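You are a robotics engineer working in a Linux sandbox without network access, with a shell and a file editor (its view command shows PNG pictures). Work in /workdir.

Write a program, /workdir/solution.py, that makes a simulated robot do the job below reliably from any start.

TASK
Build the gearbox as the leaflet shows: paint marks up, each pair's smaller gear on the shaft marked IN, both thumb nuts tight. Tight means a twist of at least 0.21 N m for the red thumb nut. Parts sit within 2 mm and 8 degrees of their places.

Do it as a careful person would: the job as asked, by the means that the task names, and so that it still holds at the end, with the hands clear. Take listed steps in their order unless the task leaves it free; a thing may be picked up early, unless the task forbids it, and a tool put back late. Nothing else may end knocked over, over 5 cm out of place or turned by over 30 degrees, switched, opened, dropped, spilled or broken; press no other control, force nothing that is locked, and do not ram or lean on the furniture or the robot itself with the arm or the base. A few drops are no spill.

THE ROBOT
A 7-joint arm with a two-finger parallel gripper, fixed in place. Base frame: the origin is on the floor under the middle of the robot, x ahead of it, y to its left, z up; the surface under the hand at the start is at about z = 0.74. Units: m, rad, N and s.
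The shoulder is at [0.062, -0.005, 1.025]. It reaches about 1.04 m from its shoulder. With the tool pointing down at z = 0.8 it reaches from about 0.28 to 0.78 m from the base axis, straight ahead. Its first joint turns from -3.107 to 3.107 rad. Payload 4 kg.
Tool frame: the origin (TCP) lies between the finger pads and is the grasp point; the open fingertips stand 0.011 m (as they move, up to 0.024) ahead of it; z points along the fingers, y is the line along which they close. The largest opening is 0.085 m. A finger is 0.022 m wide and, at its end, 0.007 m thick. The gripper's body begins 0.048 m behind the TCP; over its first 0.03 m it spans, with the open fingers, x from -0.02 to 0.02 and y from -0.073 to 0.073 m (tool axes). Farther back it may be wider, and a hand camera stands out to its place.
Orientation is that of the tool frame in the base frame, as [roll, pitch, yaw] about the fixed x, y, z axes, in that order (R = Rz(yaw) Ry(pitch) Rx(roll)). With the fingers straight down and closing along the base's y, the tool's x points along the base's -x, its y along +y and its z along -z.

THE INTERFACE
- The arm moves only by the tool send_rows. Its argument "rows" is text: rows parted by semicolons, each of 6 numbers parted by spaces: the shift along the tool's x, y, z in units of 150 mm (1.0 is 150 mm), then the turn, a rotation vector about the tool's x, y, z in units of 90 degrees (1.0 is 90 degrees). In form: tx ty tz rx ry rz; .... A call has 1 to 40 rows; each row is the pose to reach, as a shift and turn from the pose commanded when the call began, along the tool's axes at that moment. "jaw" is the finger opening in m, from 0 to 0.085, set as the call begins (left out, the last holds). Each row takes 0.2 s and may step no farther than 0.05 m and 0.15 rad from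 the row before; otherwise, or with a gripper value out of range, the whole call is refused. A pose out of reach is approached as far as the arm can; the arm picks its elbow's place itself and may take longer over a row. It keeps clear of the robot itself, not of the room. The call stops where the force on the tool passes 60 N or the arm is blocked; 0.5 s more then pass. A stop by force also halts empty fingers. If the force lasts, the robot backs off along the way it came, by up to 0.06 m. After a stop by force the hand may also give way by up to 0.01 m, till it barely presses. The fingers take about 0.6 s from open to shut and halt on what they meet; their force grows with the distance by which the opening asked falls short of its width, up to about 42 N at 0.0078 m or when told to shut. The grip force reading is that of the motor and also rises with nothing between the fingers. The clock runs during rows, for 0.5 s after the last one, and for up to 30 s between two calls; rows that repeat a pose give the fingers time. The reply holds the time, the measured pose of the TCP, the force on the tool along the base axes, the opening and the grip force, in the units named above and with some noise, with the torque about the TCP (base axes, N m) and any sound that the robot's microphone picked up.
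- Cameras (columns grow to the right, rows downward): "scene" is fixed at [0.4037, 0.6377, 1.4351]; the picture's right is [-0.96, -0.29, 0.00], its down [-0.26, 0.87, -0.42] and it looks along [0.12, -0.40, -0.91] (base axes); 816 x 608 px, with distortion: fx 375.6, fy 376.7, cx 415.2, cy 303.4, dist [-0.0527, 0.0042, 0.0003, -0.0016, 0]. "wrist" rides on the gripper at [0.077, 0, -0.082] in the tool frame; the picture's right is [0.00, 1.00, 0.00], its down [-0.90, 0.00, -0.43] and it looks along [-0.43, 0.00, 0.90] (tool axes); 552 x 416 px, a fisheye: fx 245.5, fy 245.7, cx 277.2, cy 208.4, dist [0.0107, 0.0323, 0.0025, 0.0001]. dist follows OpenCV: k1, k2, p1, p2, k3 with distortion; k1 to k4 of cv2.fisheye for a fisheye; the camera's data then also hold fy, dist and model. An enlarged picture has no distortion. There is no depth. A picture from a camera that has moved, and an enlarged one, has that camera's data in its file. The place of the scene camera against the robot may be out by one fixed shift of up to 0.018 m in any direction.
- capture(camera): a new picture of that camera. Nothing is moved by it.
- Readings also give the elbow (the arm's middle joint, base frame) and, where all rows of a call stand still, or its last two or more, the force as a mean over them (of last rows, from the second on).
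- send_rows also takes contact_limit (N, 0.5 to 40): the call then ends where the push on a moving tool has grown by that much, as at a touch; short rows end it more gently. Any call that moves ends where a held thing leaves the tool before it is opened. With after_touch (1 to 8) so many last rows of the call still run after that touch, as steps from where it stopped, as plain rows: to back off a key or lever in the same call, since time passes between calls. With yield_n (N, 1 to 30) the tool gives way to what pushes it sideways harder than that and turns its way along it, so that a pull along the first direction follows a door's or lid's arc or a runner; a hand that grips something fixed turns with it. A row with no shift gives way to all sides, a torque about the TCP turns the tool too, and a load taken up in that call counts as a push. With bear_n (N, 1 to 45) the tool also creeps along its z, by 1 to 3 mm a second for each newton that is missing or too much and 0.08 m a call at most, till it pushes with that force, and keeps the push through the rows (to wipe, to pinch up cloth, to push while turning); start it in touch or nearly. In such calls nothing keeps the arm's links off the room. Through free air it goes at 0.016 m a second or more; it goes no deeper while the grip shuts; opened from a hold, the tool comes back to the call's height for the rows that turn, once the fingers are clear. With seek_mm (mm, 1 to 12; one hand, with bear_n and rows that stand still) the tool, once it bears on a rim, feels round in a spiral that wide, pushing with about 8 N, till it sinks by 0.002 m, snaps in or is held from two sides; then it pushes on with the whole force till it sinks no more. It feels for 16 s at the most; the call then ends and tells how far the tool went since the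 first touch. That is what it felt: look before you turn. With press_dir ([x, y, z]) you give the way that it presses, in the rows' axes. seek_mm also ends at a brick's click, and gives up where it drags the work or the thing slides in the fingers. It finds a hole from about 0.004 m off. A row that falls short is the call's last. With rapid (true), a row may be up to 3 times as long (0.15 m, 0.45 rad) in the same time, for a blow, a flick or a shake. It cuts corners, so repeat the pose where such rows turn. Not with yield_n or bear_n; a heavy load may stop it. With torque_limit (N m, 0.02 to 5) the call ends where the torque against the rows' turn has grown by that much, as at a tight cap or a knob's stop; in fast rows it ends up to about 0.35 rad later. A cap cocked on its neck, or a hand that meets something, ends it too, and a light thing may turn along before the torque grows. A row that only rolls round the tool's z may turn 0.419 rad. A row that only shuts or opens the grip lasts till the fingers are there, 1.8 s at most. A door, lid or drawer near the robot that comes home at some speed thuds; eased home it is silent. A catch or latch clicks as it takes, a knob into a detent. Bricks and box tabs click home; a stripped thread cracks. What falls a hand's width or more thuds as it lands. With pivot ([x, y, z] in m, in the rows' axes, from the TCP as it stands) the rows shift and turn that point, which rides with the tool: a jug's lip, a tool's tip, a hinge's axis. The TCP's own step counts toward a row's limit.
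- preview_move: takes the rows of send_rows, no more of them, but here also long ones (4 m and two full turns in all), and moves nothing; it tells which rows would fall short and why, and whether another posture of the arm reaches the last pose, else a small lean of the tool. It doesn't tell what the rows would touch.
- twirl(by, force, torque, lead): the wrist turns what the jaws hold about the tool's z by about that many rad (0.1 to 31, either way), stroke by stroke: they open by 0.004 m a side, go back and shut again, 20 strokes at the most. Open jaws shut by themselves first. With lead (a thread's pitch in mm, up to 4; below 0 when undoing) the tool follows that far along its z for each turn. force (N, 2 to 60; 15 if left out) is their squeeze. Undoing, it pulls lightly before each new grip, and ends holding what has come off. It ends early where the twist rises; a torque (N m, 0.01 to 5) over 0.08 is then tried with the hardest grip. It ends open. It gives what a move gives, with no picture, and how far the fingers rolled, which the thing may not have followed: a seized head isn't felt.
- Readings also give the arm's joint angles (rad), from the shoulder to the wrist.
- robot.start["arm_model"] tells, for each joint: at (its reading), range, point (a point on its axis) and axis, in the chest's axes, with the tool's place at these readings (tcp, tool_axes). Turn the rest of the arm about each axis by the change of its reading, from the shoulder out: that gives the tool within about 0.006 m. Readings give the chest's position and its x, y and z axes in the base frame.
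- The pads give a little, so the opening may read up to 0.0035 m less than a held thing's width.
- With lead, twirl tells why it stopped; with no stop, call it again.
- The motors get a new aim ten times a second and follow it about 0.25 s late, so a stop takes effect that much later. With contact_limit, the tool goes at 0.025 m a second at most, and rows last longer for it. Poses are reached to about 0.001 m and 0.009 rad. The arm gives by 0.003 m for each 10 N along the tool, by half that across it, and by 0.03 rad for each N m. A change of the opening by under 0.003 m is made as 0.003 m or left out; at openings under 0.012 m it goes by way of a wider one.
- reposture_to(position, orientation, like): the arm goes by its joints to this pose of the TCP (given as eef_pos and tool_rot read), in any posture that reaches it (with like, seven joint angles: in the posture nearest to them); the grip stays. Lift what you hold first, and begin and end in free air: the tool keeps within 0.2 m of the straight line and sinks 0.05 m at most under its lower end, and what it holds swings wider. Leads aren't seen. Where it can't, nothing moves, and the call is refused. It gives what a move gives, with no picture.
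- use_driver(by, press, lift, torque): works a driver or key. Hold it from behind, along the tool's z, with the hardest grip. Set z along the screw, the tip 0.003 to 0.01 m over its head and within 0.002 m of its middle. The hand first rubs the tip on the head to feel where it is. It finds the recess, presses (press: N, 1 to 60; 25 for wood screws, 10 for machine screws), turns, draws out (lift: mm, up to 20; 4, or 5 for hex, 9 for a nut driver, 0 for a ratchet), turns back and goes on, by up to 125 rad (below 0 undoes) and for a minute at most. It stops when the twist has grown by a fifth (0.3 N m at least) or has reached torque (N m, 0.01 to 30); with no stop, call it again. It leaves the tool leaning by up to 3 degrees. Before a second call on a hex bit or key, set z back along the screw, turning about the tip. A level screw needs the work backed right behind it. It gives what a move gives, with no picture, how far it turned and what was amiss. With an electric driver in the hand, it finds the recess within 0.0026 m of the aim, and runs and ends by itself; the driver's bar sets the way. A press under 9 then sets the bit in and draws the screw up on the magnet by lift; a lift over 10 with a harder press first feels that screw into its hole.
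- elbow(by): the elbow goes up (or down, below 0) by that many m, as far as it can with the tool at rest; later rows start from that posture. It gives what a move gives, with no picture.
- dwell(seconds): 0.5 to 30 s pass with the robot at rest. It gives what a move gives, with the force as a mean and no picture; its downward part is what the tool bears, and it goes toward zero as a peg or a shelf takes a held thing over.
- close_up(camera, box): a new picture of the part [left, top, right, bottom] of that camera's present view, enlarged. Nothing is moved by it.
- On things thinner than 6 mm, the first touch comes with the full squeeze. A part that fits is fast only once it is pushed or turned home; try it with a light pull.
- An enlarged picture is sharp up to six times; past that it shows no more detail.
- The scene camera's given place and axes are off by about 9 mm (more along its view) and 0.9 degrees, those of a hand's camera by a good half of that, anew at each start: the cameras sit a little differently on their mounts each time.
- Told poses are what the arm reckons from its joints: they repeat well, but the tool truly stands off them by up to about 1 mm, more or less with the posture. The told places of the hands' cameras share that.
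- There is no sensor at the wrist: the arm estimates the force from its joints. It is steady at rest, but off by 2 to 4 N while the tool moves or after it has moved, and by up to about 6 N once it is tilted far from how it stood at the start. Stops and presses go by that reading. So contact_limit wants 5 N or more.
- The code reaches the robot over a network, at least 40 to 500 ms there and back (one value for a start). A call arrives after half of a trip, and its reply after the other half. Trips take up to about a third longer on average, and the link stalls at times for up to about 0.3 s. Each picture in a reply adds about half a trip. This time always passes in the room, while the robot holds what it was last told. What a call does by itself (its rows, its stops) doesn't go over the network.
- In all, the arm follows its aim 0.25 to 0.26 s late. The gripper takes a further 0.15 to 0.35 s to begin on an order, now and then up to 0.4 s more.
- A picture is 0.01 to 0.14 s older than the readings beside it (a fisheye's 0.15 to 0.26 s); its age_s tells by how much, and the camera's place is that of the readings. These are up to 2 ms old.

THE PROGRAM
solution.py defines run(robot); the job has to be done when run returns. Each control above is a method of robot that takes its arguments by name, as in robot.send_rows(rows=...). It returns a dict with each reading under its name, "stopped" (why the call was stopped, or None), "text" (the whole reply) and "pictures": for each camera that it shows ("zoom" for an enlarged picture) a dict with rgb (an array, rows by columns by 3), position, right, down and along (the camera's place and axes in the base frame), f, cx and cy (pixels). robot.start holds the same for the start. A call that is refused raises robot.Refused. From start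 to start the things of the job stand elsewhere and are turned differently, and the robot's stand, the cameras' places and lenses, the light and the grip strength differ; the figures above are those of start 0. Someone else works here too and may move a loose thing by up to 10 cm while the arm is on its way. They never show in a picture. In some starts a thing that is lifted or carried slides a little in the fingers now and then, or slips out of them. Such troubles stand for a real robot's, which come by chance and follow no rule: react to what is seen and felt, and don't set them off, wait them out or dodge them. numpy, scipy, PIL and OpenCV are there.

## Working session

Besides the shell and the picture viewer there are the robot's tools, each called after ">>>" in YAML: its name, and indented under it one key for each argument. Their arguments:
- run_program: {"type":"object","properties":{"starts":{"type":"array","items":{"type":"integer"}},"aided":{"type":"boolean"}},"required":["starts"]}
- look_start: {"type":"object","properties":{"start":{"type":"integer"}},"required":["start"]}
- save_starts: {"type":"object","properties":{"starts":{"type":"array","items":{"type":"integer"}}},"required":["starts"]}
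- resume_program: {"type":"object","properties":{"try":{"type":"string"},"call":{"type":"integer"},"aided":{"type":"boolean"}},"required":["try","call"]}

Start 0 reads:
time: 0.0
eef_pos: [0.4562, 0.295, 1.0577]
tool_rot: [3.141, 0.0, -3.142]
contact_force: [0.0, 0.0, 0.0]
moment: [0.0, 0.0, 0.0]
opening: 0.0853
finger_force: 0.1
joint angles: [0.48, 0.464, -0.264, 1.236, 0.117, 1.457, 2.412]
elbow: [0.2279, 0.082, 1.4019]
chest position: [-0.0001, 0.0001, 1.0247]
chest axes: [[1.0, 0.0004, 0.0], [-0.0004, 1.0, 0.0], [0.0, 0.0, 1.0]]
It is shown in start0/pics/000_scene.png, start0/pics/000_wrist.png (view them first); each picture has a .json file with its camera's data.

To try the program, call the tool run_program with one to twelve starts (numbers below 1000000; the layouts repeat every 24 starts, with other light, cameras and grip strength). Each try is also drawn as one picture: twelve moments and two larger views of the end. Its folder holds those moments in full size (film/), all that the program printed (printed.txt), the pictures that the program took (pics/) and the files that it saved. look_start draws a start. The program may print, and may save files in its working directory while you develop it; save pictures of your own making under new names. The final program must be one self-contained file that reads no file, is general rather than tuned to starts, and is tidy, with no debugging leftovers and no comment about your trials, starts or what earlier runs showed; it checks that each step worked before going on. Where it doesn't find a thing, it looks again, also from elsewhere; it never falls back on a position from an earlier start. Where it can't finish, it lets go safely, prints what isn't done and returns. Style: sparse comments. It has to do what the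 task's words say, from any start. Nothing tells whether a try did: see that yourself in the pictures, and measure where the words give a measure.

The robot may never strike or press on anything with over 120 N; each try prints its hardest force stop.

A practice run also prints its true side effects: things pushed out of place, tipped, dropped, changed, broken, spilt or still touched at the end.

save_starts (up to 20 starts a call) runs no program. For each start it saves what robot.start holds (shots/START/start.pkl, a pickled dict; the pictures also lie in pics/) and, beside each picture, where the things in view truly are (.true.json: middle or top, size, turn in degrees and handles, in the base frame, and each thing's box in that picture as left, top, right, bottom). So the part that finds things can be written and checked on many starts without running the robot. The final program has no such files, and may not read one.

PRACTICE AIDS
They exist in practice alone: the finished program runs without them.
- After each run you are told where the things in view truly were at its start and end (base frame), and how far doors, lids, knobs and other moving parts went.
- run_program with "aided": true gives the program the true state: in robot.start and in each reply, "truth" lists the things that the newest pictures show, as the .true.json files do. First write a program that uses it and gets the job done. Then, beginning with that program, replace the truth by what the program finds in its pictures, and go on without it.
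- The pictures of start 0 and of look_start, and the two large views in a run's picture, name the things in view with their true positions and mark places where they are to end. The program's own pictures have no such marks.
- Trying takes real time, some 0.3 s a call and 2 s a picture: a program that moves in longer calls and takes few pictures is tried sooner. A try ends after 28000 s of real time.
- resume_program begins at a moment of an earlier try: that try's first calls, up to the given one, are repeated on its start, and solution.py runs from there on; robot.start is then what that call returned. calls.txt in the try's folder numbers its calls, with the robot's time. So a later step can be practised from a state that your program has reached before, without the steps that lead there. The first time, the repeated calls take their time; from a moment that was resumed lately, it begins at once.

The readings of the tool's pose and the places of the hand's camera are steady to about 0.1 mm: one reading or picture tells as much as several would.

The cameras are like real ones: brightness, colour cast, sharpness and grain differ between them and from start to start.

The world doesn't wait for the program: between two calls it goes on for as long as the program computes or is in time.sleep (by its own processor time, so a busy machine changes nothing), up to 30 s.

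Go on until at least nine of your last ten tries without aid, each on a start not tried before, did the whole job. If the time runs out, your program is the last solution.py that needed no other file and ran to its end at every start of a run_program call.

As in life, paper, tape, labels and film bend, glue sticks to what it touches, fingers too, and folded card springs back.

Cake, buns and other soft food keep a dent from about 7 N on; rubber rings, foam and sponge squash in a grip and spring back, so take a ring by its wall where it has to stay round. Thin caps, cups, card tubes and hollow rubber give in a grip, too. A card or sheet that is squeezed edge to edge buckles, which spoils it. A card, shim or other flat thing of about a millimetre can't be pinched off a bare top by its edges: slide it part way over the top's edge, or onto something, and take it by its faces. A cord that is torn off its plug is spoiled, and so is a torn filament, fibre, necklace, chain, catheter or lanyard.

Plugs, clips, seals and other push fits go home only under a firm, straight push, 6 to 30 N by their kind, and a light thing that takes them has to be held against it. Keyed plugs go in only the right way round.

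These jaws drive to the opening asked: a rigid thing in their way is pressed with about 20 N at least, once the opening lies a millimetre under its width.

```bash
cd /workdir; ls -laR . | head -50; cat start0/pics/*.json; nproc; free -g; python3 -c "import cv2, scipy, numpy; print(cv2.__version__, scipy.__version__, numpy.__version__)"
```

```text
.:
total 16
drwxr-xr-x  4 agent agent 4096 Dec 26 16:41 .
drwxr-xr-x 22 root  root  4096 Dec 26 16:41 ..
drwxr-xr-x  2 agent agent 4096 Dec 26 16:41 pics
drwxr-xr-x  3 agent agent 4096 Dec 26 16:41 start0

./pics:
total 8
drwxr-xr-x 2 agent agent 4096 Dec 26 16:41 .
drwxr-xr-x 4 agent agent 4096 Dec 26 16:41 ..

./start0:
total 12
drwxr-xr-x 3 agent agent 4096 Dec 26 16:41 .
drwxr-xr-x 4 agent agent 4096 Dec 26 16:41 ..
drwxr-xr-x 2 agent agent 4096 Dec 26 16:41 pics

./start0/pics:
total 1056
drwxr-xr-x 2 agent agent   4096 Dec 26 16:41 .
drwxr-xr-x 3 agent agent   4096 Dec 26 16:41 ..
-rw-r--r-- 1 agent agent    277 Jan  1  1970 000_scene.json
-rw-r--r-- 1 agent agent 673304 Jan  1  1970 000_scene.png
-rw-r--r-- 1 agent agent    271 Jan  1  1970 000_wrist.json
-rw-r--r-- 1 agent agent 388988 Jan  1  1970 000_wrist.png
{"position": [0.4037, 0.6377, 1.4351], "right": [-0.9574, -0.2887, 0.0], "down": [-0.2622, 0.8694, -0.4188], "along": [0.1209, -0.401, -0.9081], "f": 375.6, "cx": 415.2, "cy": 303.4, "fy": 376.7, "dist": [-0.0527, 0.0042, 0.0003, -0.0016, 0], "model": "radial", "age_s": 0.042}{"position": [0.379, 0.2951, 1.1396], "right": [-0.0005, 1.0, -0.0016], "down": [0.9034, 0.0011, 0.4288], "along": [0.4288, -0.0013, -0.9034], "f": 245.5, "cx": 277.2, "cy": 208.4, "fy": 245.7, "dist": [0.0107, 0.0323, 0.0025, 0.0001], "model": "fisheye", "age_s": 0.196}2
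               total        used        free      shared  buff/cache   available
Mem:               3           0           3           0           0           3
Swap:              0           0           0
4.12.0 1.16.1 2.3.5
```

View /workdir/start0/pics/000_scene.png

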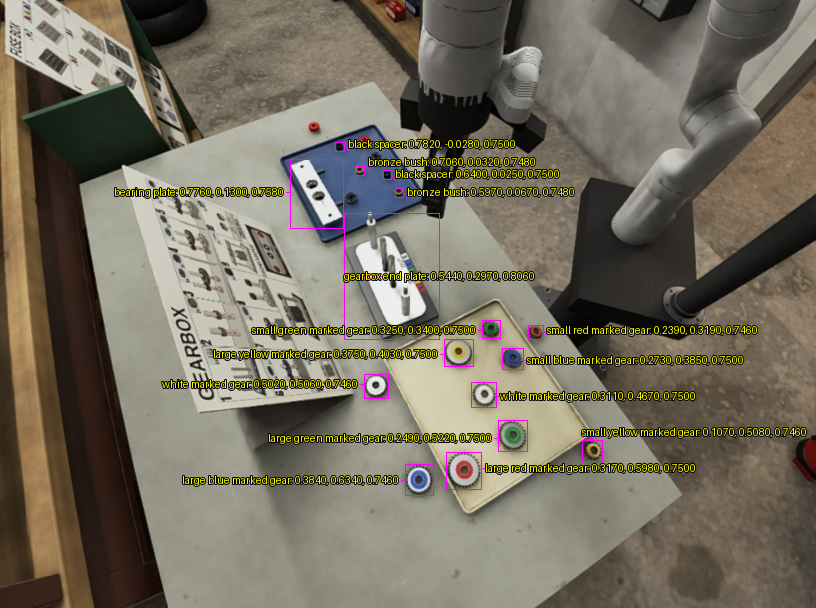

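View /workdir/start0/pics/000_wrist.png

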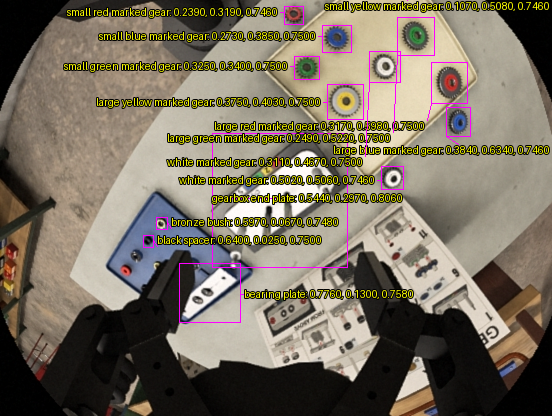

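>>> save_starts:
  starts: [0,1,2,3,4,5,6,7,8,9,10,11,12,13,14,15,16,17,18,19]

```text
shots/0: start.pkl, pics/000_scene.true.json, pics/000_wrist.true.json
shots/1: start.pkl, pics/000_scene.true.json, pics/000_wrist.true.json
shots/2: start.pkl, pics/000_scene.true.json, pics/000_wrist.true.json
shots/3: start.pkl, pics/000_scene.true.json, pics/000_wrist.true.json
shots/4: start.pkl, pics/000_scene.true.json, pics/000_wrist.true.json
shots/5: start.pkl, pics/000_scene.true.json, pics/000_wrist.true.json
shots/6: start.pkl, pics/000_scene.true.json, pics/000_wrist.true.json
shots/7: start.pkl, pics/000_scene.true.json, pics/000_wrist.true.json
shots/8: start.pkl, pics/000_scene.true.json, pics/000_wrist.true.json
shots/9: start.pkl, pics/000_scene.true.json, pics/000_wrist.true.json
shots/10: start.pkl, pics/000_scene.true.json, pics/000_wrist.true.json
shots/11: start.pkl, pics/000_scene.true.json, pics/000_wrist.true.json
shots/12: start.pkl, pics/000_scene.true.json, pics/000_wrist.true.json
shots/13: start.pkl, pics/000_scene.true.json, pics/000_wrist.true.json
shots/14: start.pkl, pics/000_scene.true.json, pics/000_wrist.true.json
shots/15: start.pkl, pics/000_scene.true.json, pics/000_wrist.true.json
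shots/16: start.pkl, pics/000_scene.true.json, pics/000_wrist.true.json
shots/17: start.pkl, pics/000_scene.true.json, pics/000_wrist.true.json
shots/18: start.pkl, pics/000_scene.true.json, pics/000_wrist.true.json
shots/19: start.pkl, pics/000_scene.true.json, pics/000_wrist.true.json
```

>>> save_starts:
  starts: [20,21,22,23]

```text
shots/20: start.pkl, pics/000_scene.true.json, pics/000_wrist.true.json
shots/21: start.pkl, pics/000_scene.true.json, pics/000_wrist.true.json
shots/22: start.pkl, pics/000_scene.true.json, pics/000_wrist.true.json
shots/23: start.pkl, pics/000_scene.true.json, pics/000_wrist.true.json
```

```bash
cd /workdir; ls -la shots/0 shots/0/pics; cat shots/0/pics/000_scene.true.json | python3 -m json.tool --compact | head -c 8000; echo; python3 -c "
import pickle
d=pickle.load(open('shots/0/start.pkl','rb'))
for k,v in d.items():
    if k=='pictures':
        for c,p in v.items(): print(c,{a:(b if a!='rgb' else b.shape) for a,b in p.items()})
    else: print(k,v)
"
```

```text
shots/0:
total 2144
drwxr-xr-x  3 agent agent    4096 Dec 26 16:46 .
drwxr-xr-x 26 agent agent    4096 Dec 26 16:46 ..
drwxr-xr-x  2 agent agent    4096 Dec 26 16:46 pics
-rw-r--r--  1 agent agent 2180183 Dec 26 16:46 start.pkl

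shots/0/pics:
total 1032
drwxr-xr-x 2 agent agent   4096 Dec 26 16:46 .
drwxr-xr-x 3 agent agent   4096 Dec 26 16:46 ..
-rw-r--r-- 1 agent agent    277 Jan  1  1970 000_scene.json
-rw-r--r-- 1 agent agent 656073 Jan  1  1970 000_scene.png
-rw-r--r-- 1 agent agent   2886 Jan  1  1970 000_scene.true.json
-rw-r--r-- 1 agent agent    271 Jan  1  1970 000_wrist.json
-rw-r--r-- 1 agent agent 368647 Jan  1  1970 000_wrist.png
-rw-r--r-- 1 agent agent   2815 Jan  1  1970 000_wrist.true.json
{"time_s":0.0,"things":[{"name":"gearbox end plate","centre":[0.544,0.297,0.806],"size":[0.22,0.12,0.132],"yaw":-50.0,"tilt":0,"foot_top_z":[0.74,0.872],"box":[344,213,439,339]},{"name":"bronze bush","centre":[0.597,0.067,0.748],"size":[0.02,0.02,0.009],"yaw":-45.0,"tilt":0,"foot_top_z":[0.744,0.753],"box":[395,188,403,197]},{"name":"bronze bush","centre":[0.706,0.032,0.748],"size":[0.02,0.02,0.009],"yaw":-135.0,"tilt":0,"foot_top_z":[0.744,0.753],"box":[355,166,364,175]},{"name":"small red marked gear","centre":[0.239,0.319,0.746],"size":[0.028,0.028,0.012],"yaw":107.0,"tilt":0,"foot_top_z":[0.74,0.752],"box":[528,325,543,339]},{"name":"large red marked gear","centre":[0.317,0.598,0.75],"size":[0.057,0.057,0.012],"yaw":-127.0,"tilt":0,"foot_top_z":[0.744,0.756],"box":[446,452,481,489]},{"name":"small yellow marked gear","centre":[0.107,0.508,0.746],"size":[0.032,0.032,0.012],"yaw":72.0,"tilt":0,"foot_top_z":[0.74,0.752],"box":[582,440,602,461]},{"name":"large yellow marked gear","centre":[0.375,0.403,0.75],"size":[0.053,0.053,0.012],"yaw":-45.0,"tilt":0,"foot_top_z":[0.744,0.756],"box":[444,339,473,366]},{"name":"small green marked gear","centre":[0.325,0.34,0.75],"size":[0.035,0.035,0.012],"yaw":-45.0,"tilt":0,"foot_top_z":[0.744,0.756],"box":[482,320,500,338]},{"name":"large green marked gear","centre":[0.249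,0.522,0.75],"size":[0.05,0.05,0.012],"yaw":8.0,"tilt":0,"foot_top_z":[0.744,0.756],"box":[498,420,527,451]},{"name":"small blue marked gear","centre":[0.273,0.385,0.75],"size":[0.039,0.039,0.012],"yaw":123.0,"tilt":0,"foot_top_z":[0.744,0.756],"box":[502,348,523,369]},{"name":"large blue marked gear","centre":[0.384,0.634,0.746],"size":[0.046,0.046,0.012],"yaw":-139.0,"tilt":0,"foot_top_z":[0.74,0.752],"box":[405,464,433,495]},{"name":"white marked gear","centre":[0.311,0.467,0.75],"size":[0.043,0.042,0.012],"yaw":-45.0,"tilt":0,"foot_top_z":[0.744,0.756],"box":[471,382,496,407]},{"name":"white marked gear","centre":[0.502,0.506,0.746],"size":[0.043,0.042,0.012],"yaw":-30.0,"tilt":0,"foot_top_z":[0.74,0.752],"box":[364,374,388,398]},{"name":"black spacer","centre":[0.64,0.025,0.75],"size":[0.019,0.019,0.012],"yaw":-45.0,"tilt":0,"foot_top_z":[0.744,0.756],"box":[383,170,391,179]},{"name":"black spacer","centre":[0.782,-0.028,0.75],"size":[0.019,0.019,0.012],"yaw":149.0,"tilt":0,"foot_top_z":[0.744,0.756],"box":[335,142,344,151]},{"name":"bearing plate","centre":[0.776,0.13,0.758],"size":[0.196,0.044,0.012],"yaw":-44.0,"tilt":0,"foot_top_z":[0.752,0.764],"box":[290,159,343,228]}]}

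stopped None
text time: 0.0
eef_pos: [0.4562, 0.295, 1.0577]
tool_rot: [3.141, 0.0, -3.142]
contact_force: [0.0, 0.0, 0.0]
moment: [0.0, 0.0, 0.0]
opening: 0.0853
finger_force: 0.1
joint angles: [0.48, 0.464, -0.264, 1.236, 0.117, 1.457, 2.412]
elbow: [0.2279, 0.082, 1.4019]
chest position: [-0.0001, 0.0001, 1.0247]
chest axes: [[1.0, 0.0004, 0.0], [-0.0004, 1.0, 0.0], [0.0, 0.0, 1.0]]
time 0.0
eef_pos [0.4562, 0.295, 1.0577]
tool_rot [3.141, 0.0, -3.142]
contact_force [0.0, 0.0, 0.0]
moment [0.0, 0.0, 0.0]
opening 0.0853
finger_force 0.1
joint angles [0.48, 0.464, -0.264, 1.236, 0.117, 1.457, 2.412]
elbow [0.2279, 0.082, 1.4019]
chest position [-0.0001, 0.0001, 1.0247]
chest axes [[1.0, 0.0004, 0.0], [-0.0004, 1.0, 0.0], [0.0, 0.0, 1.0]]
scene {'position': array([0.4037, 0.6377, 1.4351]), 'right': array([-0.9574, -0.2887,  0.    ]), 'down': array([-0.2622,  0.8694, -0.4188]), 'along': array([ 0.1209, -0.401 , -0.9081]), 'f': 375.6, 'cx': 415.2, 'cy': 303.4, 'fy': 376.7, 'dist': array([-0.0527,  0.0042,  0.0003, -0.0016,  0.    ]), 'model': 'radial', 'age_s': 0.042, 'rgb': (608, 816, 3)}
wrist {'position': array([0.379 , 0.2951, 1.1396]), 'right': array([-5.0e-04,  1.0e+00, -1.6e-03]), 'down': array([0.9034, 0.0011, 0.4288]), 'along': array([ 0.4288, -0.0013, -0.9034]), 'f': 245.5, 'cx': 277.2, 'cy': 208.4, 'fy': 245.7, 'dist': array([0.0107, 0.0323, 0.0025, 0.0001]), 'model': 'fisheye', 'age_s': 0.196, 'rgb': (416, 552, 3)}
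arm_model {'at': [0.48084, 0.46391, -0.2632, 1.23517, 0.11711, 1.45735, 2.41135], 'range': [[-3.05433, 3.05433], [-2.19911, 2.19911], [-3.05433, 3.05433], [0.03491, 2.53073], [-3.05433, 3.05433], [-2.04204, 2.04204], [-3.05433, 3.05433]], 'point': [[0.06, 0.0, -0.1284], [0.0625, -0.0048, 0.0], [0.1489, 0.0331, 0.1882], [0.2282, 0.0814, 0.377], [0.3782, 0.2244, 0.3542], [0.4565, 0.2948, 0.3422], [0.4563, 0.2949, 0.1747]], 'axis': [[0.0, 0.0, 1.0], [-0.4625, 0.8866, 0.0], [-0.3967, -0.2069, -0.8943], [-0.6529, 0.7484, 0.1164], [-0.7399, -0.6631, 0.1133], [-0.6674, 0.7447, 0.0003], [0.0003, -0.0002, 1.0]], 'slides': [False, False, False, False, False, False, False], 'tcp': [0.4563, 0.295, 0.0327], 'tool_axes': [[-1.0, -0.0004, 0.0003], [-0.0004, 1.0, 0.0002], [-0.0003, 0.0002, -1.0]]}
```

```bash
cd /workdir; mkdir -p tmp; python3 -c "
import cv2, numpy as np
for g in range(6):
    ims=[]
    for s in range(g*4,g*4+4):
        im=cv2.imread(f'shots/{s}/pics/000_scene.png')
        cv2.putText(im,str(s),(10,30),0,1,(0,0,255),2)
        ims.append(im)
    cv2.imwrite(f'tmp/scenes{g}.png',np.vstack([np.hstack(ims[:2]),np.hstack(ims[2:])]))
"
```

```text
(no output)
```

View /workdir/tmp/scenes0.png

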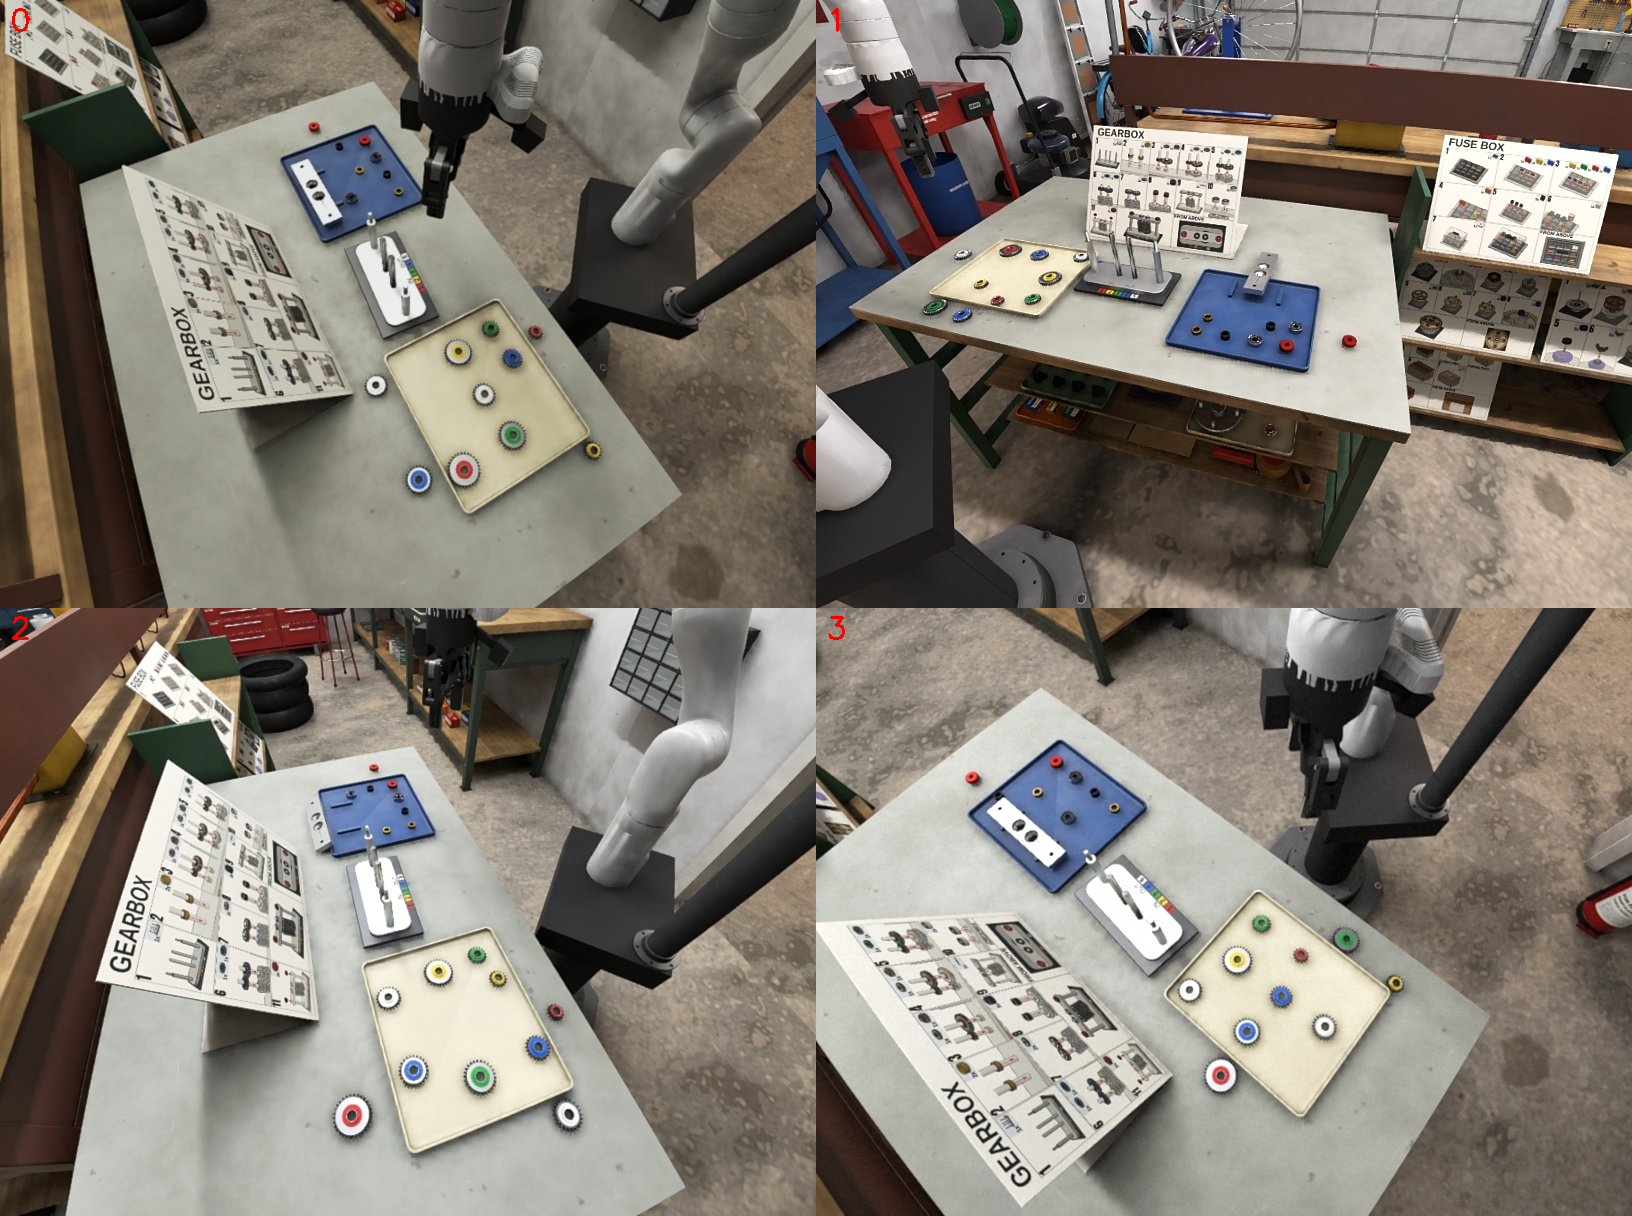

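```bash
cd /workdir; python3 -c "
import cv2, numpy as np
ims=[]
for s in range(4,24):
    im=cv2.imread(f'shots/{s}/pics/000_scene.png')
    print(s,im.shape,cv2.imread(f'shots/{s}/pics/000_wrist.png').shape)
    im=cv2.resize(im,(490,365),interpolation=cv2.INTER_AREA)
    cv2.putText(im,str(s),(10,30),0,1,(0,0,255),2)
    ims.append(im)
cv2.imwrite(f'tmp/scenesall.png',np.vstack([np.hstack(ims[i:i+4]) for i in range(0,20,4)]))
"
python3 - <<'E'
import json,pickle,numpy as np
for s in range(24):
    d=pickle.load(open(f'/workdir/shots/{s}/start.pkl','rb'))
    T={}
    for c in ('scene','wrist'):
        for t in json.load(open(f'/workdir/shots/{s}/pics/000_{c}.true.json'))['things']:
            T[(t['name'],tuple(t['centre']))]=t
    g=[t for t in T.values() if 'end plate' in t['name']]
    print(s,d['eef_pos'],d['tool_rot'],d['chest position'],[(x['centre'],x['yaw'],x['size']) for x in g],len(T),d['pictures']['scene']['position'],d['pictures']['wrist']['f'])
E
```

```text
4 (608, 816, 3) (416, 552, 3)
5 (608, 816, 3) (416, 552, 3)
6 (608, 816, 3) (416, 552, 3)
7 (608, 816, 3) (416, 552, 3)
8 (608, 816, 3) (416, 552, 3)
9 (608, 816, 3) (416, 552, 3)
10 (608, 816, 3) (416, 552, 3)
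11 (608, 816, 3) (416, 552, 3)
12 (608, 816, 3) (416, 552, 3)
13 (608, 816, 3) (416, 552, 3)
14 (608, 816, 3) (416, 552, 3)
15 (608, 816, 3) (416, 552, 3)
16 (608, 816, 3) (416, 552, 3)
17 (608, 816, 3) (416, 552, 3)
18 (608, 816, 3) (416, 552, 3)
19 (608, 816, 3) (416, 552, 3)
20 (608, 816, 3) (416, 552, 3)
21 (608, 816, 3) (416, 552, 3)
22 (608, 816, 3) (416, 552, 3)
23 (608, 816, 3) (416, 552, 3)
0 [0.4562, 0.295, 1.0577] [3.141, 0.0, -3.142] [-0.0001, 0.0001, 1.0247] [([0.544, 0.297, 0.806], -50.0, [0.22, 0.12, 0.132])] 16 [0.4037 0.6377 1.4351] 245.5
1 [0.276, 0.3675, 1.0513] [-3.14, 0.0, 3.14] [0.0, -0.0001, 1.0247] [([0.569, 0.261, 0.806], -45.0, [0.22, 0.12, 0.132])] 16 [ 0.4121 -0.4794  1.2831] 245.5
2 [0.4544, 0.0731, 1.0334] [3.141, 0.002, -3.141] [0.0, 0.0001, 1.0247] [([0.483, 0.301, 0.806], -47.0, [0.22, 0.12, 0.132])] 16 [0.2281 0.6343 1.2773] 245.5
3 [0.2929, 0.3544, 1.0844] [3.142, 0.0, -3.14] [0.0001, -0.0001, 1.0247] [([0.555, 0.369, 0.806], -50.0, [0.22, 0.12, 0.132])] 16 [0.3992 0.6388 1.4343] 245.5
4 [0.4184, 0.1893, 1.0629] [-3.142, -0.002, 3.141] [0.0, -0.0001, 1.0246] [([0.613, 0.303, 0.806], -47.0, [0.22, 0.12, 0.132])] 16 [ 0.2357 -0.4817  1.2834] 245.5
5 [0.4569, 0.0532, 1.0473] [3.142, 0.002, -3.141] [0.0001, -0.0, 1.0249] [([0.597, 0.352, 0.806], -52.0, [0.22, 0.12, 0.132])] 16 [0.066  0.6383 1.4384] 245.5
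6 [0.3439, 0.3047, 1.0171] [3.141, 0.0, 3.141] [-0.0, -0.0, 1.0249] [([0.527, 0.342, 0.806], -59.0, [0.22, 0.12, 0.132])] 16 [ 0.4106 -0.4748  1.4483] 245.5
7 [0.2415, 0.3917, 1.0281] [3.14, 0.0, -3.141] [0.0001, -0.0, 1.0246] [([0.469, 0.289, 0.806], -36.0, [0.22, 0.12, 0.132])] 16 [ 0.2307 -0.6284  1.2833] 245.5
8 [0.032, 0.3753, 1.0983] [-3.14, 0.0, 3.141] [0.0001, -0.0, 1.0249] [([0.519, 0.325, 0.806], -51.0, [0.22, 0.12, 0.132])] 16 [0.2197 0.4886 1.4339] 245.5
9 [0.451, 0.0932, 1.1005] [3.142, 0.001, 3.14] [0.0, 0.0, 1.0248] [([0.628, 0.244, 0.806], -47.0, [0.22, 0.12, 0.132])] 16 [0.237  0.6398 1.4389] 245.5
10 [0.0526, 0.416, 1.074] [-3.141, 0.0, -3.14] [-0.0, -0.0001, 1.0248] [([0.476, 0.358, 0.806], -38.0, [0.22, 0.12, 0.132])] 16 [ 0.4055 -0.6273  1.4423] 245.5
11 [0.4795, 0.2952, 0.9965] [-3.141, 0.0, -3.142] [-0.0001, 0.0, 1.0249] [([0.551, 0.302, 0.806], -48.0, [0.22, 0.12, 0.132])] 16 [ 0.3997 -0.4733  1.4472] 245.5
12 [0.366, 0.2785, 1.0856] [3.141, 0.002, 3.142] [0.0002, 0.0001, 1.0246] [([0.652, 0.324, 0.806], -57.0, [0.22, 0.12, 0.132])] 16 [ 0.2293 -0.6224  1.2926] 245.5
13 [0.4613, 0.0087, 1.0406] [3.141, 0.0, 3.142] [-0.0, -0.0, 1.0247] [([0.546, 0.289, 0.806], -47.0, [0.22, 0.12, 0.132])] 16 [0.0673 0.4959 1.4374] 245.5
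14 [0.4522, 0.1445, 1.0273] [-3.14, -0.001, -3.142] [0.0, -0.0, 1.0247] [([0.578, 0.264, 0.806], -41.0, [0.22, 0.12, 0.132])] 16 [0.4058 0.6336 1.2776] 245.5
15 [0.4667, 0.2785, 1.0543] [3.141, 0.0, -3.142] [0.0, -0.0001, 1.0249] [([0.621, 0.367, 0.806], -52.0, [0.22, 0.12, 0.132])] 16 [0.3959 0.49   1.4337] 245.5
16 [0.2292, 0.4152, 1.0534] [3.141, 0.0, -3.142] [0.0001, -0.0, 1.0248] [([0.563, 0.375, 0.806], -56.0, [0.22, 0.12, 0.132])] 16 [ 0.2384 -0.4816  1.2855] 245.5
17 [0.3036, 0.2875, 1.0126] [3.142, 0.0, 3.14] [0.0001, -0.0002, 1.0249] [([0.556, 0.37, 0.806], -43.0, [0.22, 0.12, 0.132])] 16 [0.4004 0.4938 1.2728] 245.5
18 [0.4595, -0.0298, 1.033] [3.141, 0.002, -3.14] [-0.0, -0.0002, 1.0246] [([0.598, 0.346, 0.806], -33.0, [0.22, 0.12, 0.132])] 16 [0.2286 0.6362 1.4363] 245.5
19 [0.234, 0.3955, 1.0328] [3.141, 0.0, 3.141] [-0.0001, -0.0001, 1.0247] [([0.498, 0.305, 0.806], -39.0, [0.22, 0.12, 0.132])] 16 [ 0.414  -0.6262  1.289 ] 245.5
20 [0.459, 0.0264, 1.0631] [-3.141, 0.002, -3.14] [0.0003, 0.0, 1.0249] [([0.589, 0.329, 0.806], -44.0, [0.22, 0.12, 0.132])] 16 [ 0.4049 -0.473   1.2885] 245.5
21 [0.4894, 0.0623, 1.0536] [3.14, 0.0, -3.14] [-0.0, 0.0001, 1.0248] [([0.605, 0.269, 0.806], -55.0, [0.22, 0.12, 0.132])] 16 [0.3972 0.6309 1.2791] 245.5
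22 [0.4583, 0.0338, 1.0831] [3.141, 0.0, -3.141] [-0.0001, -0.0001, 1.0248] [([0.647, 0.236, 0.806], -49.0, [0.22, 0.12, 0.132])] 16 [0.4105 0.4889 1.4358] 245.5
23 [0.4593, -0.0348, 1.0629] [3.14, 0.004, -3.141] [0.0001, -0.0001, 1.0247] [([0.625, 0.224, 0.806], -38.0, [0.22, 0.12, 0.132])] 16 [ 0.2333 -0.4771  1.2862] 245.5
```

View /workdir/tmp/scenesall.png

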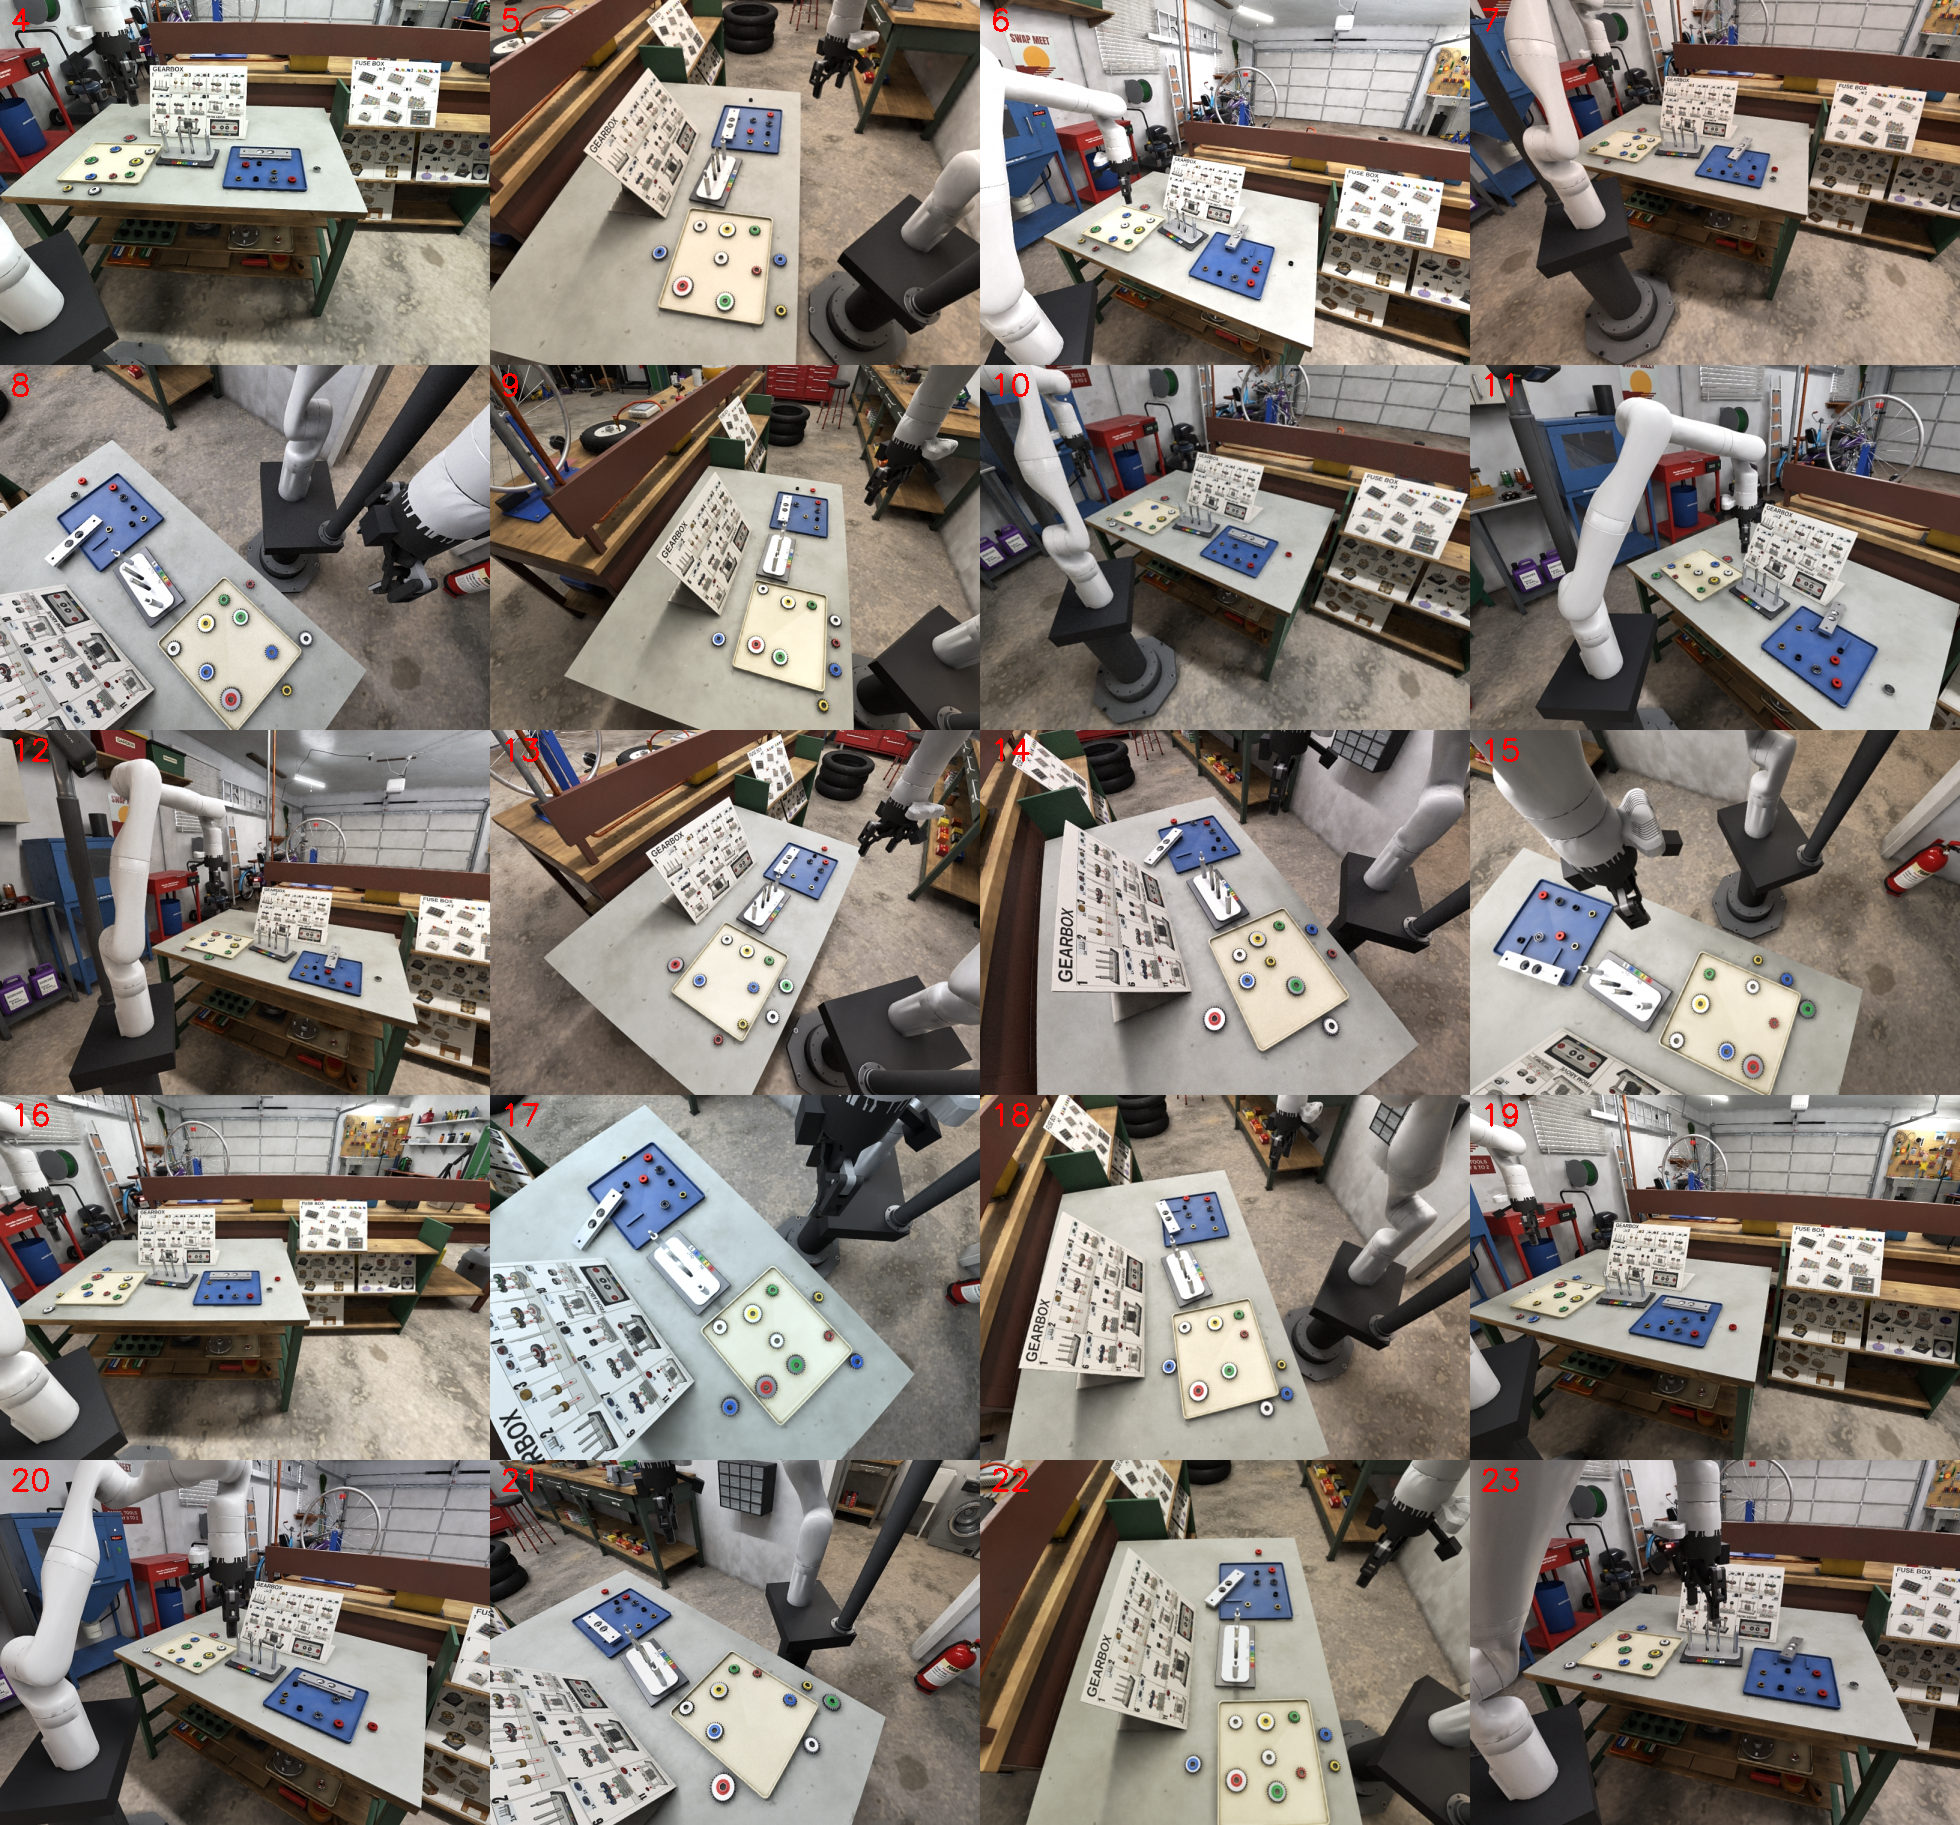

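```bash
cd /workdir; cat > lib0.py <<'E'
import numpy as np, cv2, math, pickle
from scipy.spatial.transform import Rotation as Rot

def down(yaw):
    """Tool pointing down; the camera side (tool x) points to heading yaw."""
    c, s = math.cos(yaw), math.sin(yaw)
    return np.array([[c, s, 0], [s, -c, 0], [0, 0, -1.0]])

class Arm:
    def __init__(s, robot):
        s.r = robot
        s.last = robot.start
        s.p = np.array(robot.start['eef_pos'], float)
        s.R = Rot.from_euler('xyz', robot.start['tool_rot']).as_matrix()
    def rows(s, poses):
        out = []
        for p, R in poses:
            t = s.R.T @ (p - s.p) / 0.15
            w = Rot.from_matrix(s.R.T @ R).as_rotvec() / (math.pi / 2)
            out.append(' '.join('%.5f' % v for v in (*t, *w)))
        return '; '.join(out)
    def move(s, p, R=None, step=0.04, **kw):
        p = np.array(p, float); R = s.R if R is None else R
        w = Rot.from_matrix(s.R.T @ R).as_rotvec()
        n = max(1, int(np.ceil(max(np.linalg.norm(p - s.p) / step, np.linalg.norm(w) / 0.14))))
        poses = [(s.p + (p - s.p) * i / n, s.R @ Rot.from_rotvec(w * i / n).as_matrix()) for i in range(1, n + 1)]
        for i in range(0, n, 40):
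            s.last = s.r.send_rows(rows=s.rows(poses[i:i + 40]), **kw)
            s.p, s.R = poses[i:i + 40][-1]
        return s.last
E
cat > mk.sh <<'E'
#!/bin/bash
cat lib0.py $1 > solution.py
E
chmod +x mk.sh
cat > e1.py <<'E'
def run(robot):
    a = Arm(robot)
    print(robot.start.get('truth'))
    r = robot.close_up(camera='scene', box=[270, 120, 440, 260])
    print(r['text'], r['pictures']['zoom']['rgb'].shape, {k:v for k,v in r['pictures']['zoom'].items() if k!='rgb'})
    g = [t for t in robot.start['truth'] if 'end plate' in t['name']][0]
    c = np.array(g['centre']); yaw = math.radians(g['yaw'])
    u = np.array([math.cos(yaw), math.sin(yaw), 0]); v = np.array([-u[1], u[0], 0])
    R = down(yaw - math.pi/2)
    r = a.move(c + np.array([0,0,0.25]) - 0.03*v, R)
    print(r['text'], list(r.keys()), list(r['pictures']))
    r = robot.capture(camera='wrist')
    R2 = R @ Rot.from_rotvec([0, -0.6, 0]).as_matrix()
    r = a.move(c + np.array([0,0,0.17]) + 0.03*v, R2)
    print(r['text'])
    r = robot.capture(camera='wrist')
    for box in ([100,40,452,305],[120,60,290,190],[260,60,430,190],[120,160,290,290],[260,160,430,290]):
        r = robot.close_up(camera='wrist', box=box)
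        print(r['text'], r['pictures']['zoom']['rgb'].shape, {k:v for k,v in r['pictures']['zoom'].items() if k!='rgb'})
E
./mk.sh e1.py
```

```text
(no output)
```

>>> run_program:
  starts: [1]
  aided: true

```text
start 1: the program ran to its end; ended at 8 s after 10 calls; force stops 0; side effects: none; picture: runs/003_start1/film.png
truly, at the start (base frame, m): gearbox end plate middle [0.569, 0.261, 0.806], turned -45.0 degrees; bronze bush middle [0.633, 0.032, 0.748], turned -45.0 degrees; bronze bush middle [0.67, 0.055, 0.748], turned -112.0 degrees; small red marked gear middle [0.291, 0.337, 0.75], turned 131.0 degrees; large red marked gear middle [0.341, 0.553, 0.75], turned -45.0 degrees; small yellow marked gear middle [0.262, 0.426, 0.75], turned 9.0 degrees; large yellow marked gear middle [0.41, 0.368, 0.75], turned -45.0 degrees; small green marked gear middle [0.361, 0.304, 0.75], turned -45.0 degrees; large green marked gear middle [0.163, 0.39, 0.746], turned -98.0 degrees; small blue marked gear middle [0.217, 0.326, 0.746], turned -25.0 degrees; large blue marked gear middle [0.404, 0.489, 0.75], turned -45.0 degrees; white marked gear middle [0.225, 0.603, 0.746], turned -148.0 degrees; white marked gear middle [0.499, 0.424, 0.75], turned 148.0 degrees; black spacer middle [0.675, -0.01, 0.75], turned -45.0 degrees; black spacer middle [0.769, -0.033, 0.75], turned -45.0 degrees; bearing plate middle [0.855, 0.128, 0.758], turned 44.0 degrees
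truly, at the end (base frame, m): gearbox end plate middle [0.569, 0.261, 0.806], turned -45.0 degrees; bronze bush middle [0.633, 0.032, 0.748], turned -45.0 degrees; bronze bush middle [0.67, 0.055, 0.748], turned -112.0 degrees; small red marked gear middle [0.291, 0.337, 0.75], turned 131.0 degrees; large red marked gear middle [0.341, 0.553, 0.75], turned -45.0 degrees; small yellow marked gear middle [0.262, 0.426, 0.75], turned 9.0 degrees; large yellow marked gear middle [0.41, 0.368, 0.75], turned -45.0 degrees; small green marked gear middle [0.361, 0.304, 0.75], turned -45.0 degrees; large green marked gear middle [0.163, 0.39, 0.746], turned -98.0 degrees; small blue marked gear middle [0.217, 0.326, 0.746], turned -25.0 degrees; large blue marked gear middle [0.404, 0.489, 0.75], turned -45.0 degrees; white marked gear middle [0.225, 0.603, 0.746], turned -148.0 degrees; white marked gear middle [0.499, 0.424, 0.75], turned 148.0 degrees; black spacer middle [0.675, -0.01, 0.75], turned -45.0 degrees; black spacer middle [0.769, -0.033, 0.75], turned -45.0 degrees; bearing plate middle [0.855, 0.128, 0.758], turned 44.0 degrees
64]
tool_rot: [-3.138, 0.0, -2.354]
contact_force: [-0.9, -0.9, -0.7]
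moment: [0.17, -0.06, -0.1]
opening: 0.0853
finger_force: 0.0
joint angles: [0.026, 0.77, -1.068, 1.011, 0.661, 1.669, 3.061]
elbow: [0.3491, -0.001, 1.3308]
joints allow a turn about the tool's z of: [6.283, 0.0]
chest position: [0.0, -0.0001, 1.0247]
chest axes: [[1.0, 0.0, 0.0], [0.0, 1.0, 0.0], [0.0, 0.0, 1.0]] ['stopped', 'text', 'time', 'eef_pos', 'tool_rot', 'contact_force', 'moment', 'opening', 'finger_force', 'joint angles', 'elbow', "joints allow a turn about the tool's z of", 'chest position', 'chest axes', 'truth', 'pictures'] []
time: 6.5
eef_pos: [0.5903, 0.2822, 0.9764]
tool_rot: [3.14, 0.595, -2.359]
contact_force: [1.1, 0.2, -0.3]
moment: [0.12, 0.19, -0.05]
opening: 0.0853
finger_force: 0.1
joint angles: [-0.379, 0.916, -1.433, 1.698, 1.237, 0.857, 2.571]
elbow: [0.3619, -0.1317, 1.286]
joints allow a turn about the tool's z of: [6.283, -0.524]
chest position: [0.0, -0.0001, 1.0247]
chest axes: [[1.0, 0.0, 0.0], [0.0, 1.0, 0.0], [0.0, 0.0, 1.0]]
1.10 times; it has an f, cx and cy of its own (552, 552, 3) {'position': array([0.5124, 0.2049, 1.0014]), 'right': array([-0.7056,  0.7086,  0.0021]), 'down': array([0.3604, 0.3563, 0.862 ]), 'along': array([ 0.6101,  0.609 , -0.5069]), 'f': 270.1, 'cx': 278.5, 'cy': 341.0, 'age_s': 0.24}
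2.50 times; it has an f, cx and cy of its own (552, 552, 3) {'position': array([0.5124, 0.2049, 1.0015]), 'right': array([-0.7056,  0.7086,  0.002 ]), 'down': array([0.3604, 0.3564, 0.862 ]), 'along': array([ 0.6101,  0.609 , -0.5069]), 'f': 613.4, 'cx': 515.6, 'cy': 542.1, 'age_s': 0.233}
2.53 times; it has an f, cx and cy of its own (552, 552, 3) {'position': array([0.5124, 0.2049, 1.0015]), 'right': array([-0.7056,  0.7086,  0.0019]), 'down': array([0.3604, 0.3564, 0.862 ]), 'along': array([ 0.6102,  0.609 , -0.5069]), 'f': 620.3, 'cx': 49.0, 'cy': 543.1, 'age_s': 0.222}
2.74 times; it has an f, cx and cy of its own (552, 552, 3) {'position': array([0.5124, 0.2049, 1.0015]), 'right': array([-0.7056,  0.7086,  0.0019]), 'down': array([0.3603, 0.3564, 0.862 ]), 'along': array([ 0.6102,  0.609 , -0.5069]), 'f': 673.8, 'cx': 515.4, 'cy': 219.5, 'age_s': 0.239}
2.78 times; it has an f, cx and cy of its own (552, 552, 3) {'position': array([0.5124, 0.2049, 1.0015]), 'right': array([-0.7056,  0.7086,  0.0019]), 'down': array([0.3603, 0.3564, 0.862 ]), 'along': array([ 0.6102,  0.6089, -0.5068]), 'f': 681.3, 'cx': 49.3, 'cy': 219.1, 'age_s': 0.231}
```

```bash
cd /workdir; ls -R runs/003_start1; cat runs/003_start1/calls.txt; head -c 1500 runs/003_start1/printed.txt
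```

```text
runs/003_start1:
calls.txt
film
film.png
pics
printed.txt
solution.py

runs/003_start1/film:
00_0s.png
01_0s.png
02_0s.png
03_7s.png
04_7s.png
05_7s.png
06_7s.png
07_7s.png
08_7s.png
09_8s.png
10_8s.png
11_8s.png

runs/003_start1/pics:
000_scene.json
000_scene.png
000_wrist.json
000_wrist.png
001_zoom.json
001_zoom.png
003_wrist.json
003_wrist.png
006_wrist.json
006_wrist.png
007_zoom.json
007_zoom.png
008_zoom.json
008_zoom.png
009_zoom.json
009_zoom.png
010_zoom.json
010_zoom.png
011_zoom.json
011_zoom.png
1 0.1 s close_up
2 3.8 s send_rows
3 4.0 s capture
4 6.5 s send_rows
5 6.7 s capture
6 7.0 s close_up
7 7.2 s close_up
8 7.5 s close_up
9 7.8 s close_up
10 8.0 s close_up
[{'name': 'gearbox end plate', 'centre': [0.569, 0.261, 0.806], 'size': [0.22, 0.12, 0.132], 'yaw': -45.0, 'tilt': 0, 'foot_top_z': [0.74, 0.872]}, {'name': 'bronze bush', 'centre': [0.633, 0.032, 0.748], 'size': [0.02, 0.02, 0.009], 'yaw': -45.0, 'tilt': 0, 'foot_top_z': [0.744, 0.753]}, {'name': 'bronze bush', 'centre': [0.67, 0.055, 0.748], 'size': [0.02, 0.02, 0.009], 'yaw': -112.0, 'tilt': 0, 'foot_top_z': [0.744, 0.753]}, {'name': 'small red marked gear', 'centre': [0.291, 0.337, 0.75], 'size': [0.028, 0.028, 0.012], 'yaw': 131.0, 'tilt': 0, 'foot_top_z': [0.744, 0.756]}, {'name': 'large red marked gear', 'centre': [0.341, 0.553, 0.75], 'size': [0.057, 0.057, 0.012], 'yaw': -45.0, 'tilt': 0, 'foot_top_z': [0.744, 0.756]}, {'name': 'small yellow marked gear', 'centre': [0.262, 0.426, 0.75], 'size': [0.032, 0.032, 0.012], 'yaw': 9.0, 'tilt': 0, 'foot_top_z': [0.744, 0.756]}, {'name': 'large yellow marked gear', 'centre': [0.41, 0.368, 0.75], 'size': [0.053, 0.053, 0.012], 'yaw': -45.0, 'tilt': 0, 'foot_top_z': [0.744, 0.756]}, {'name': 'small green marked gear', 'centre': [0.361, 0.304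, 0.75], 'size': [0.035, 0.035, 0.012], 'yaw': -45.0, 'tilt': 0, 'foot_top_z': [0.744, 0.756]}, {'name': 'large green marked gear', 'centre': [0.163, 0.39, 0.746], 'size': [0.05, 0.05, 0.012], 'yaw': -98.0, 'tilt': 0, 'foot_top_z': [0.74, 0.752]}, {'name': 'small blue marked gear', 'centre': [0.217, 0.326, 0.746], 'size': [0.039, 0.039, 0.012], 'yaw': -25.0, 'tilt': 0, 'foot_top_z': [0.74, 0
```

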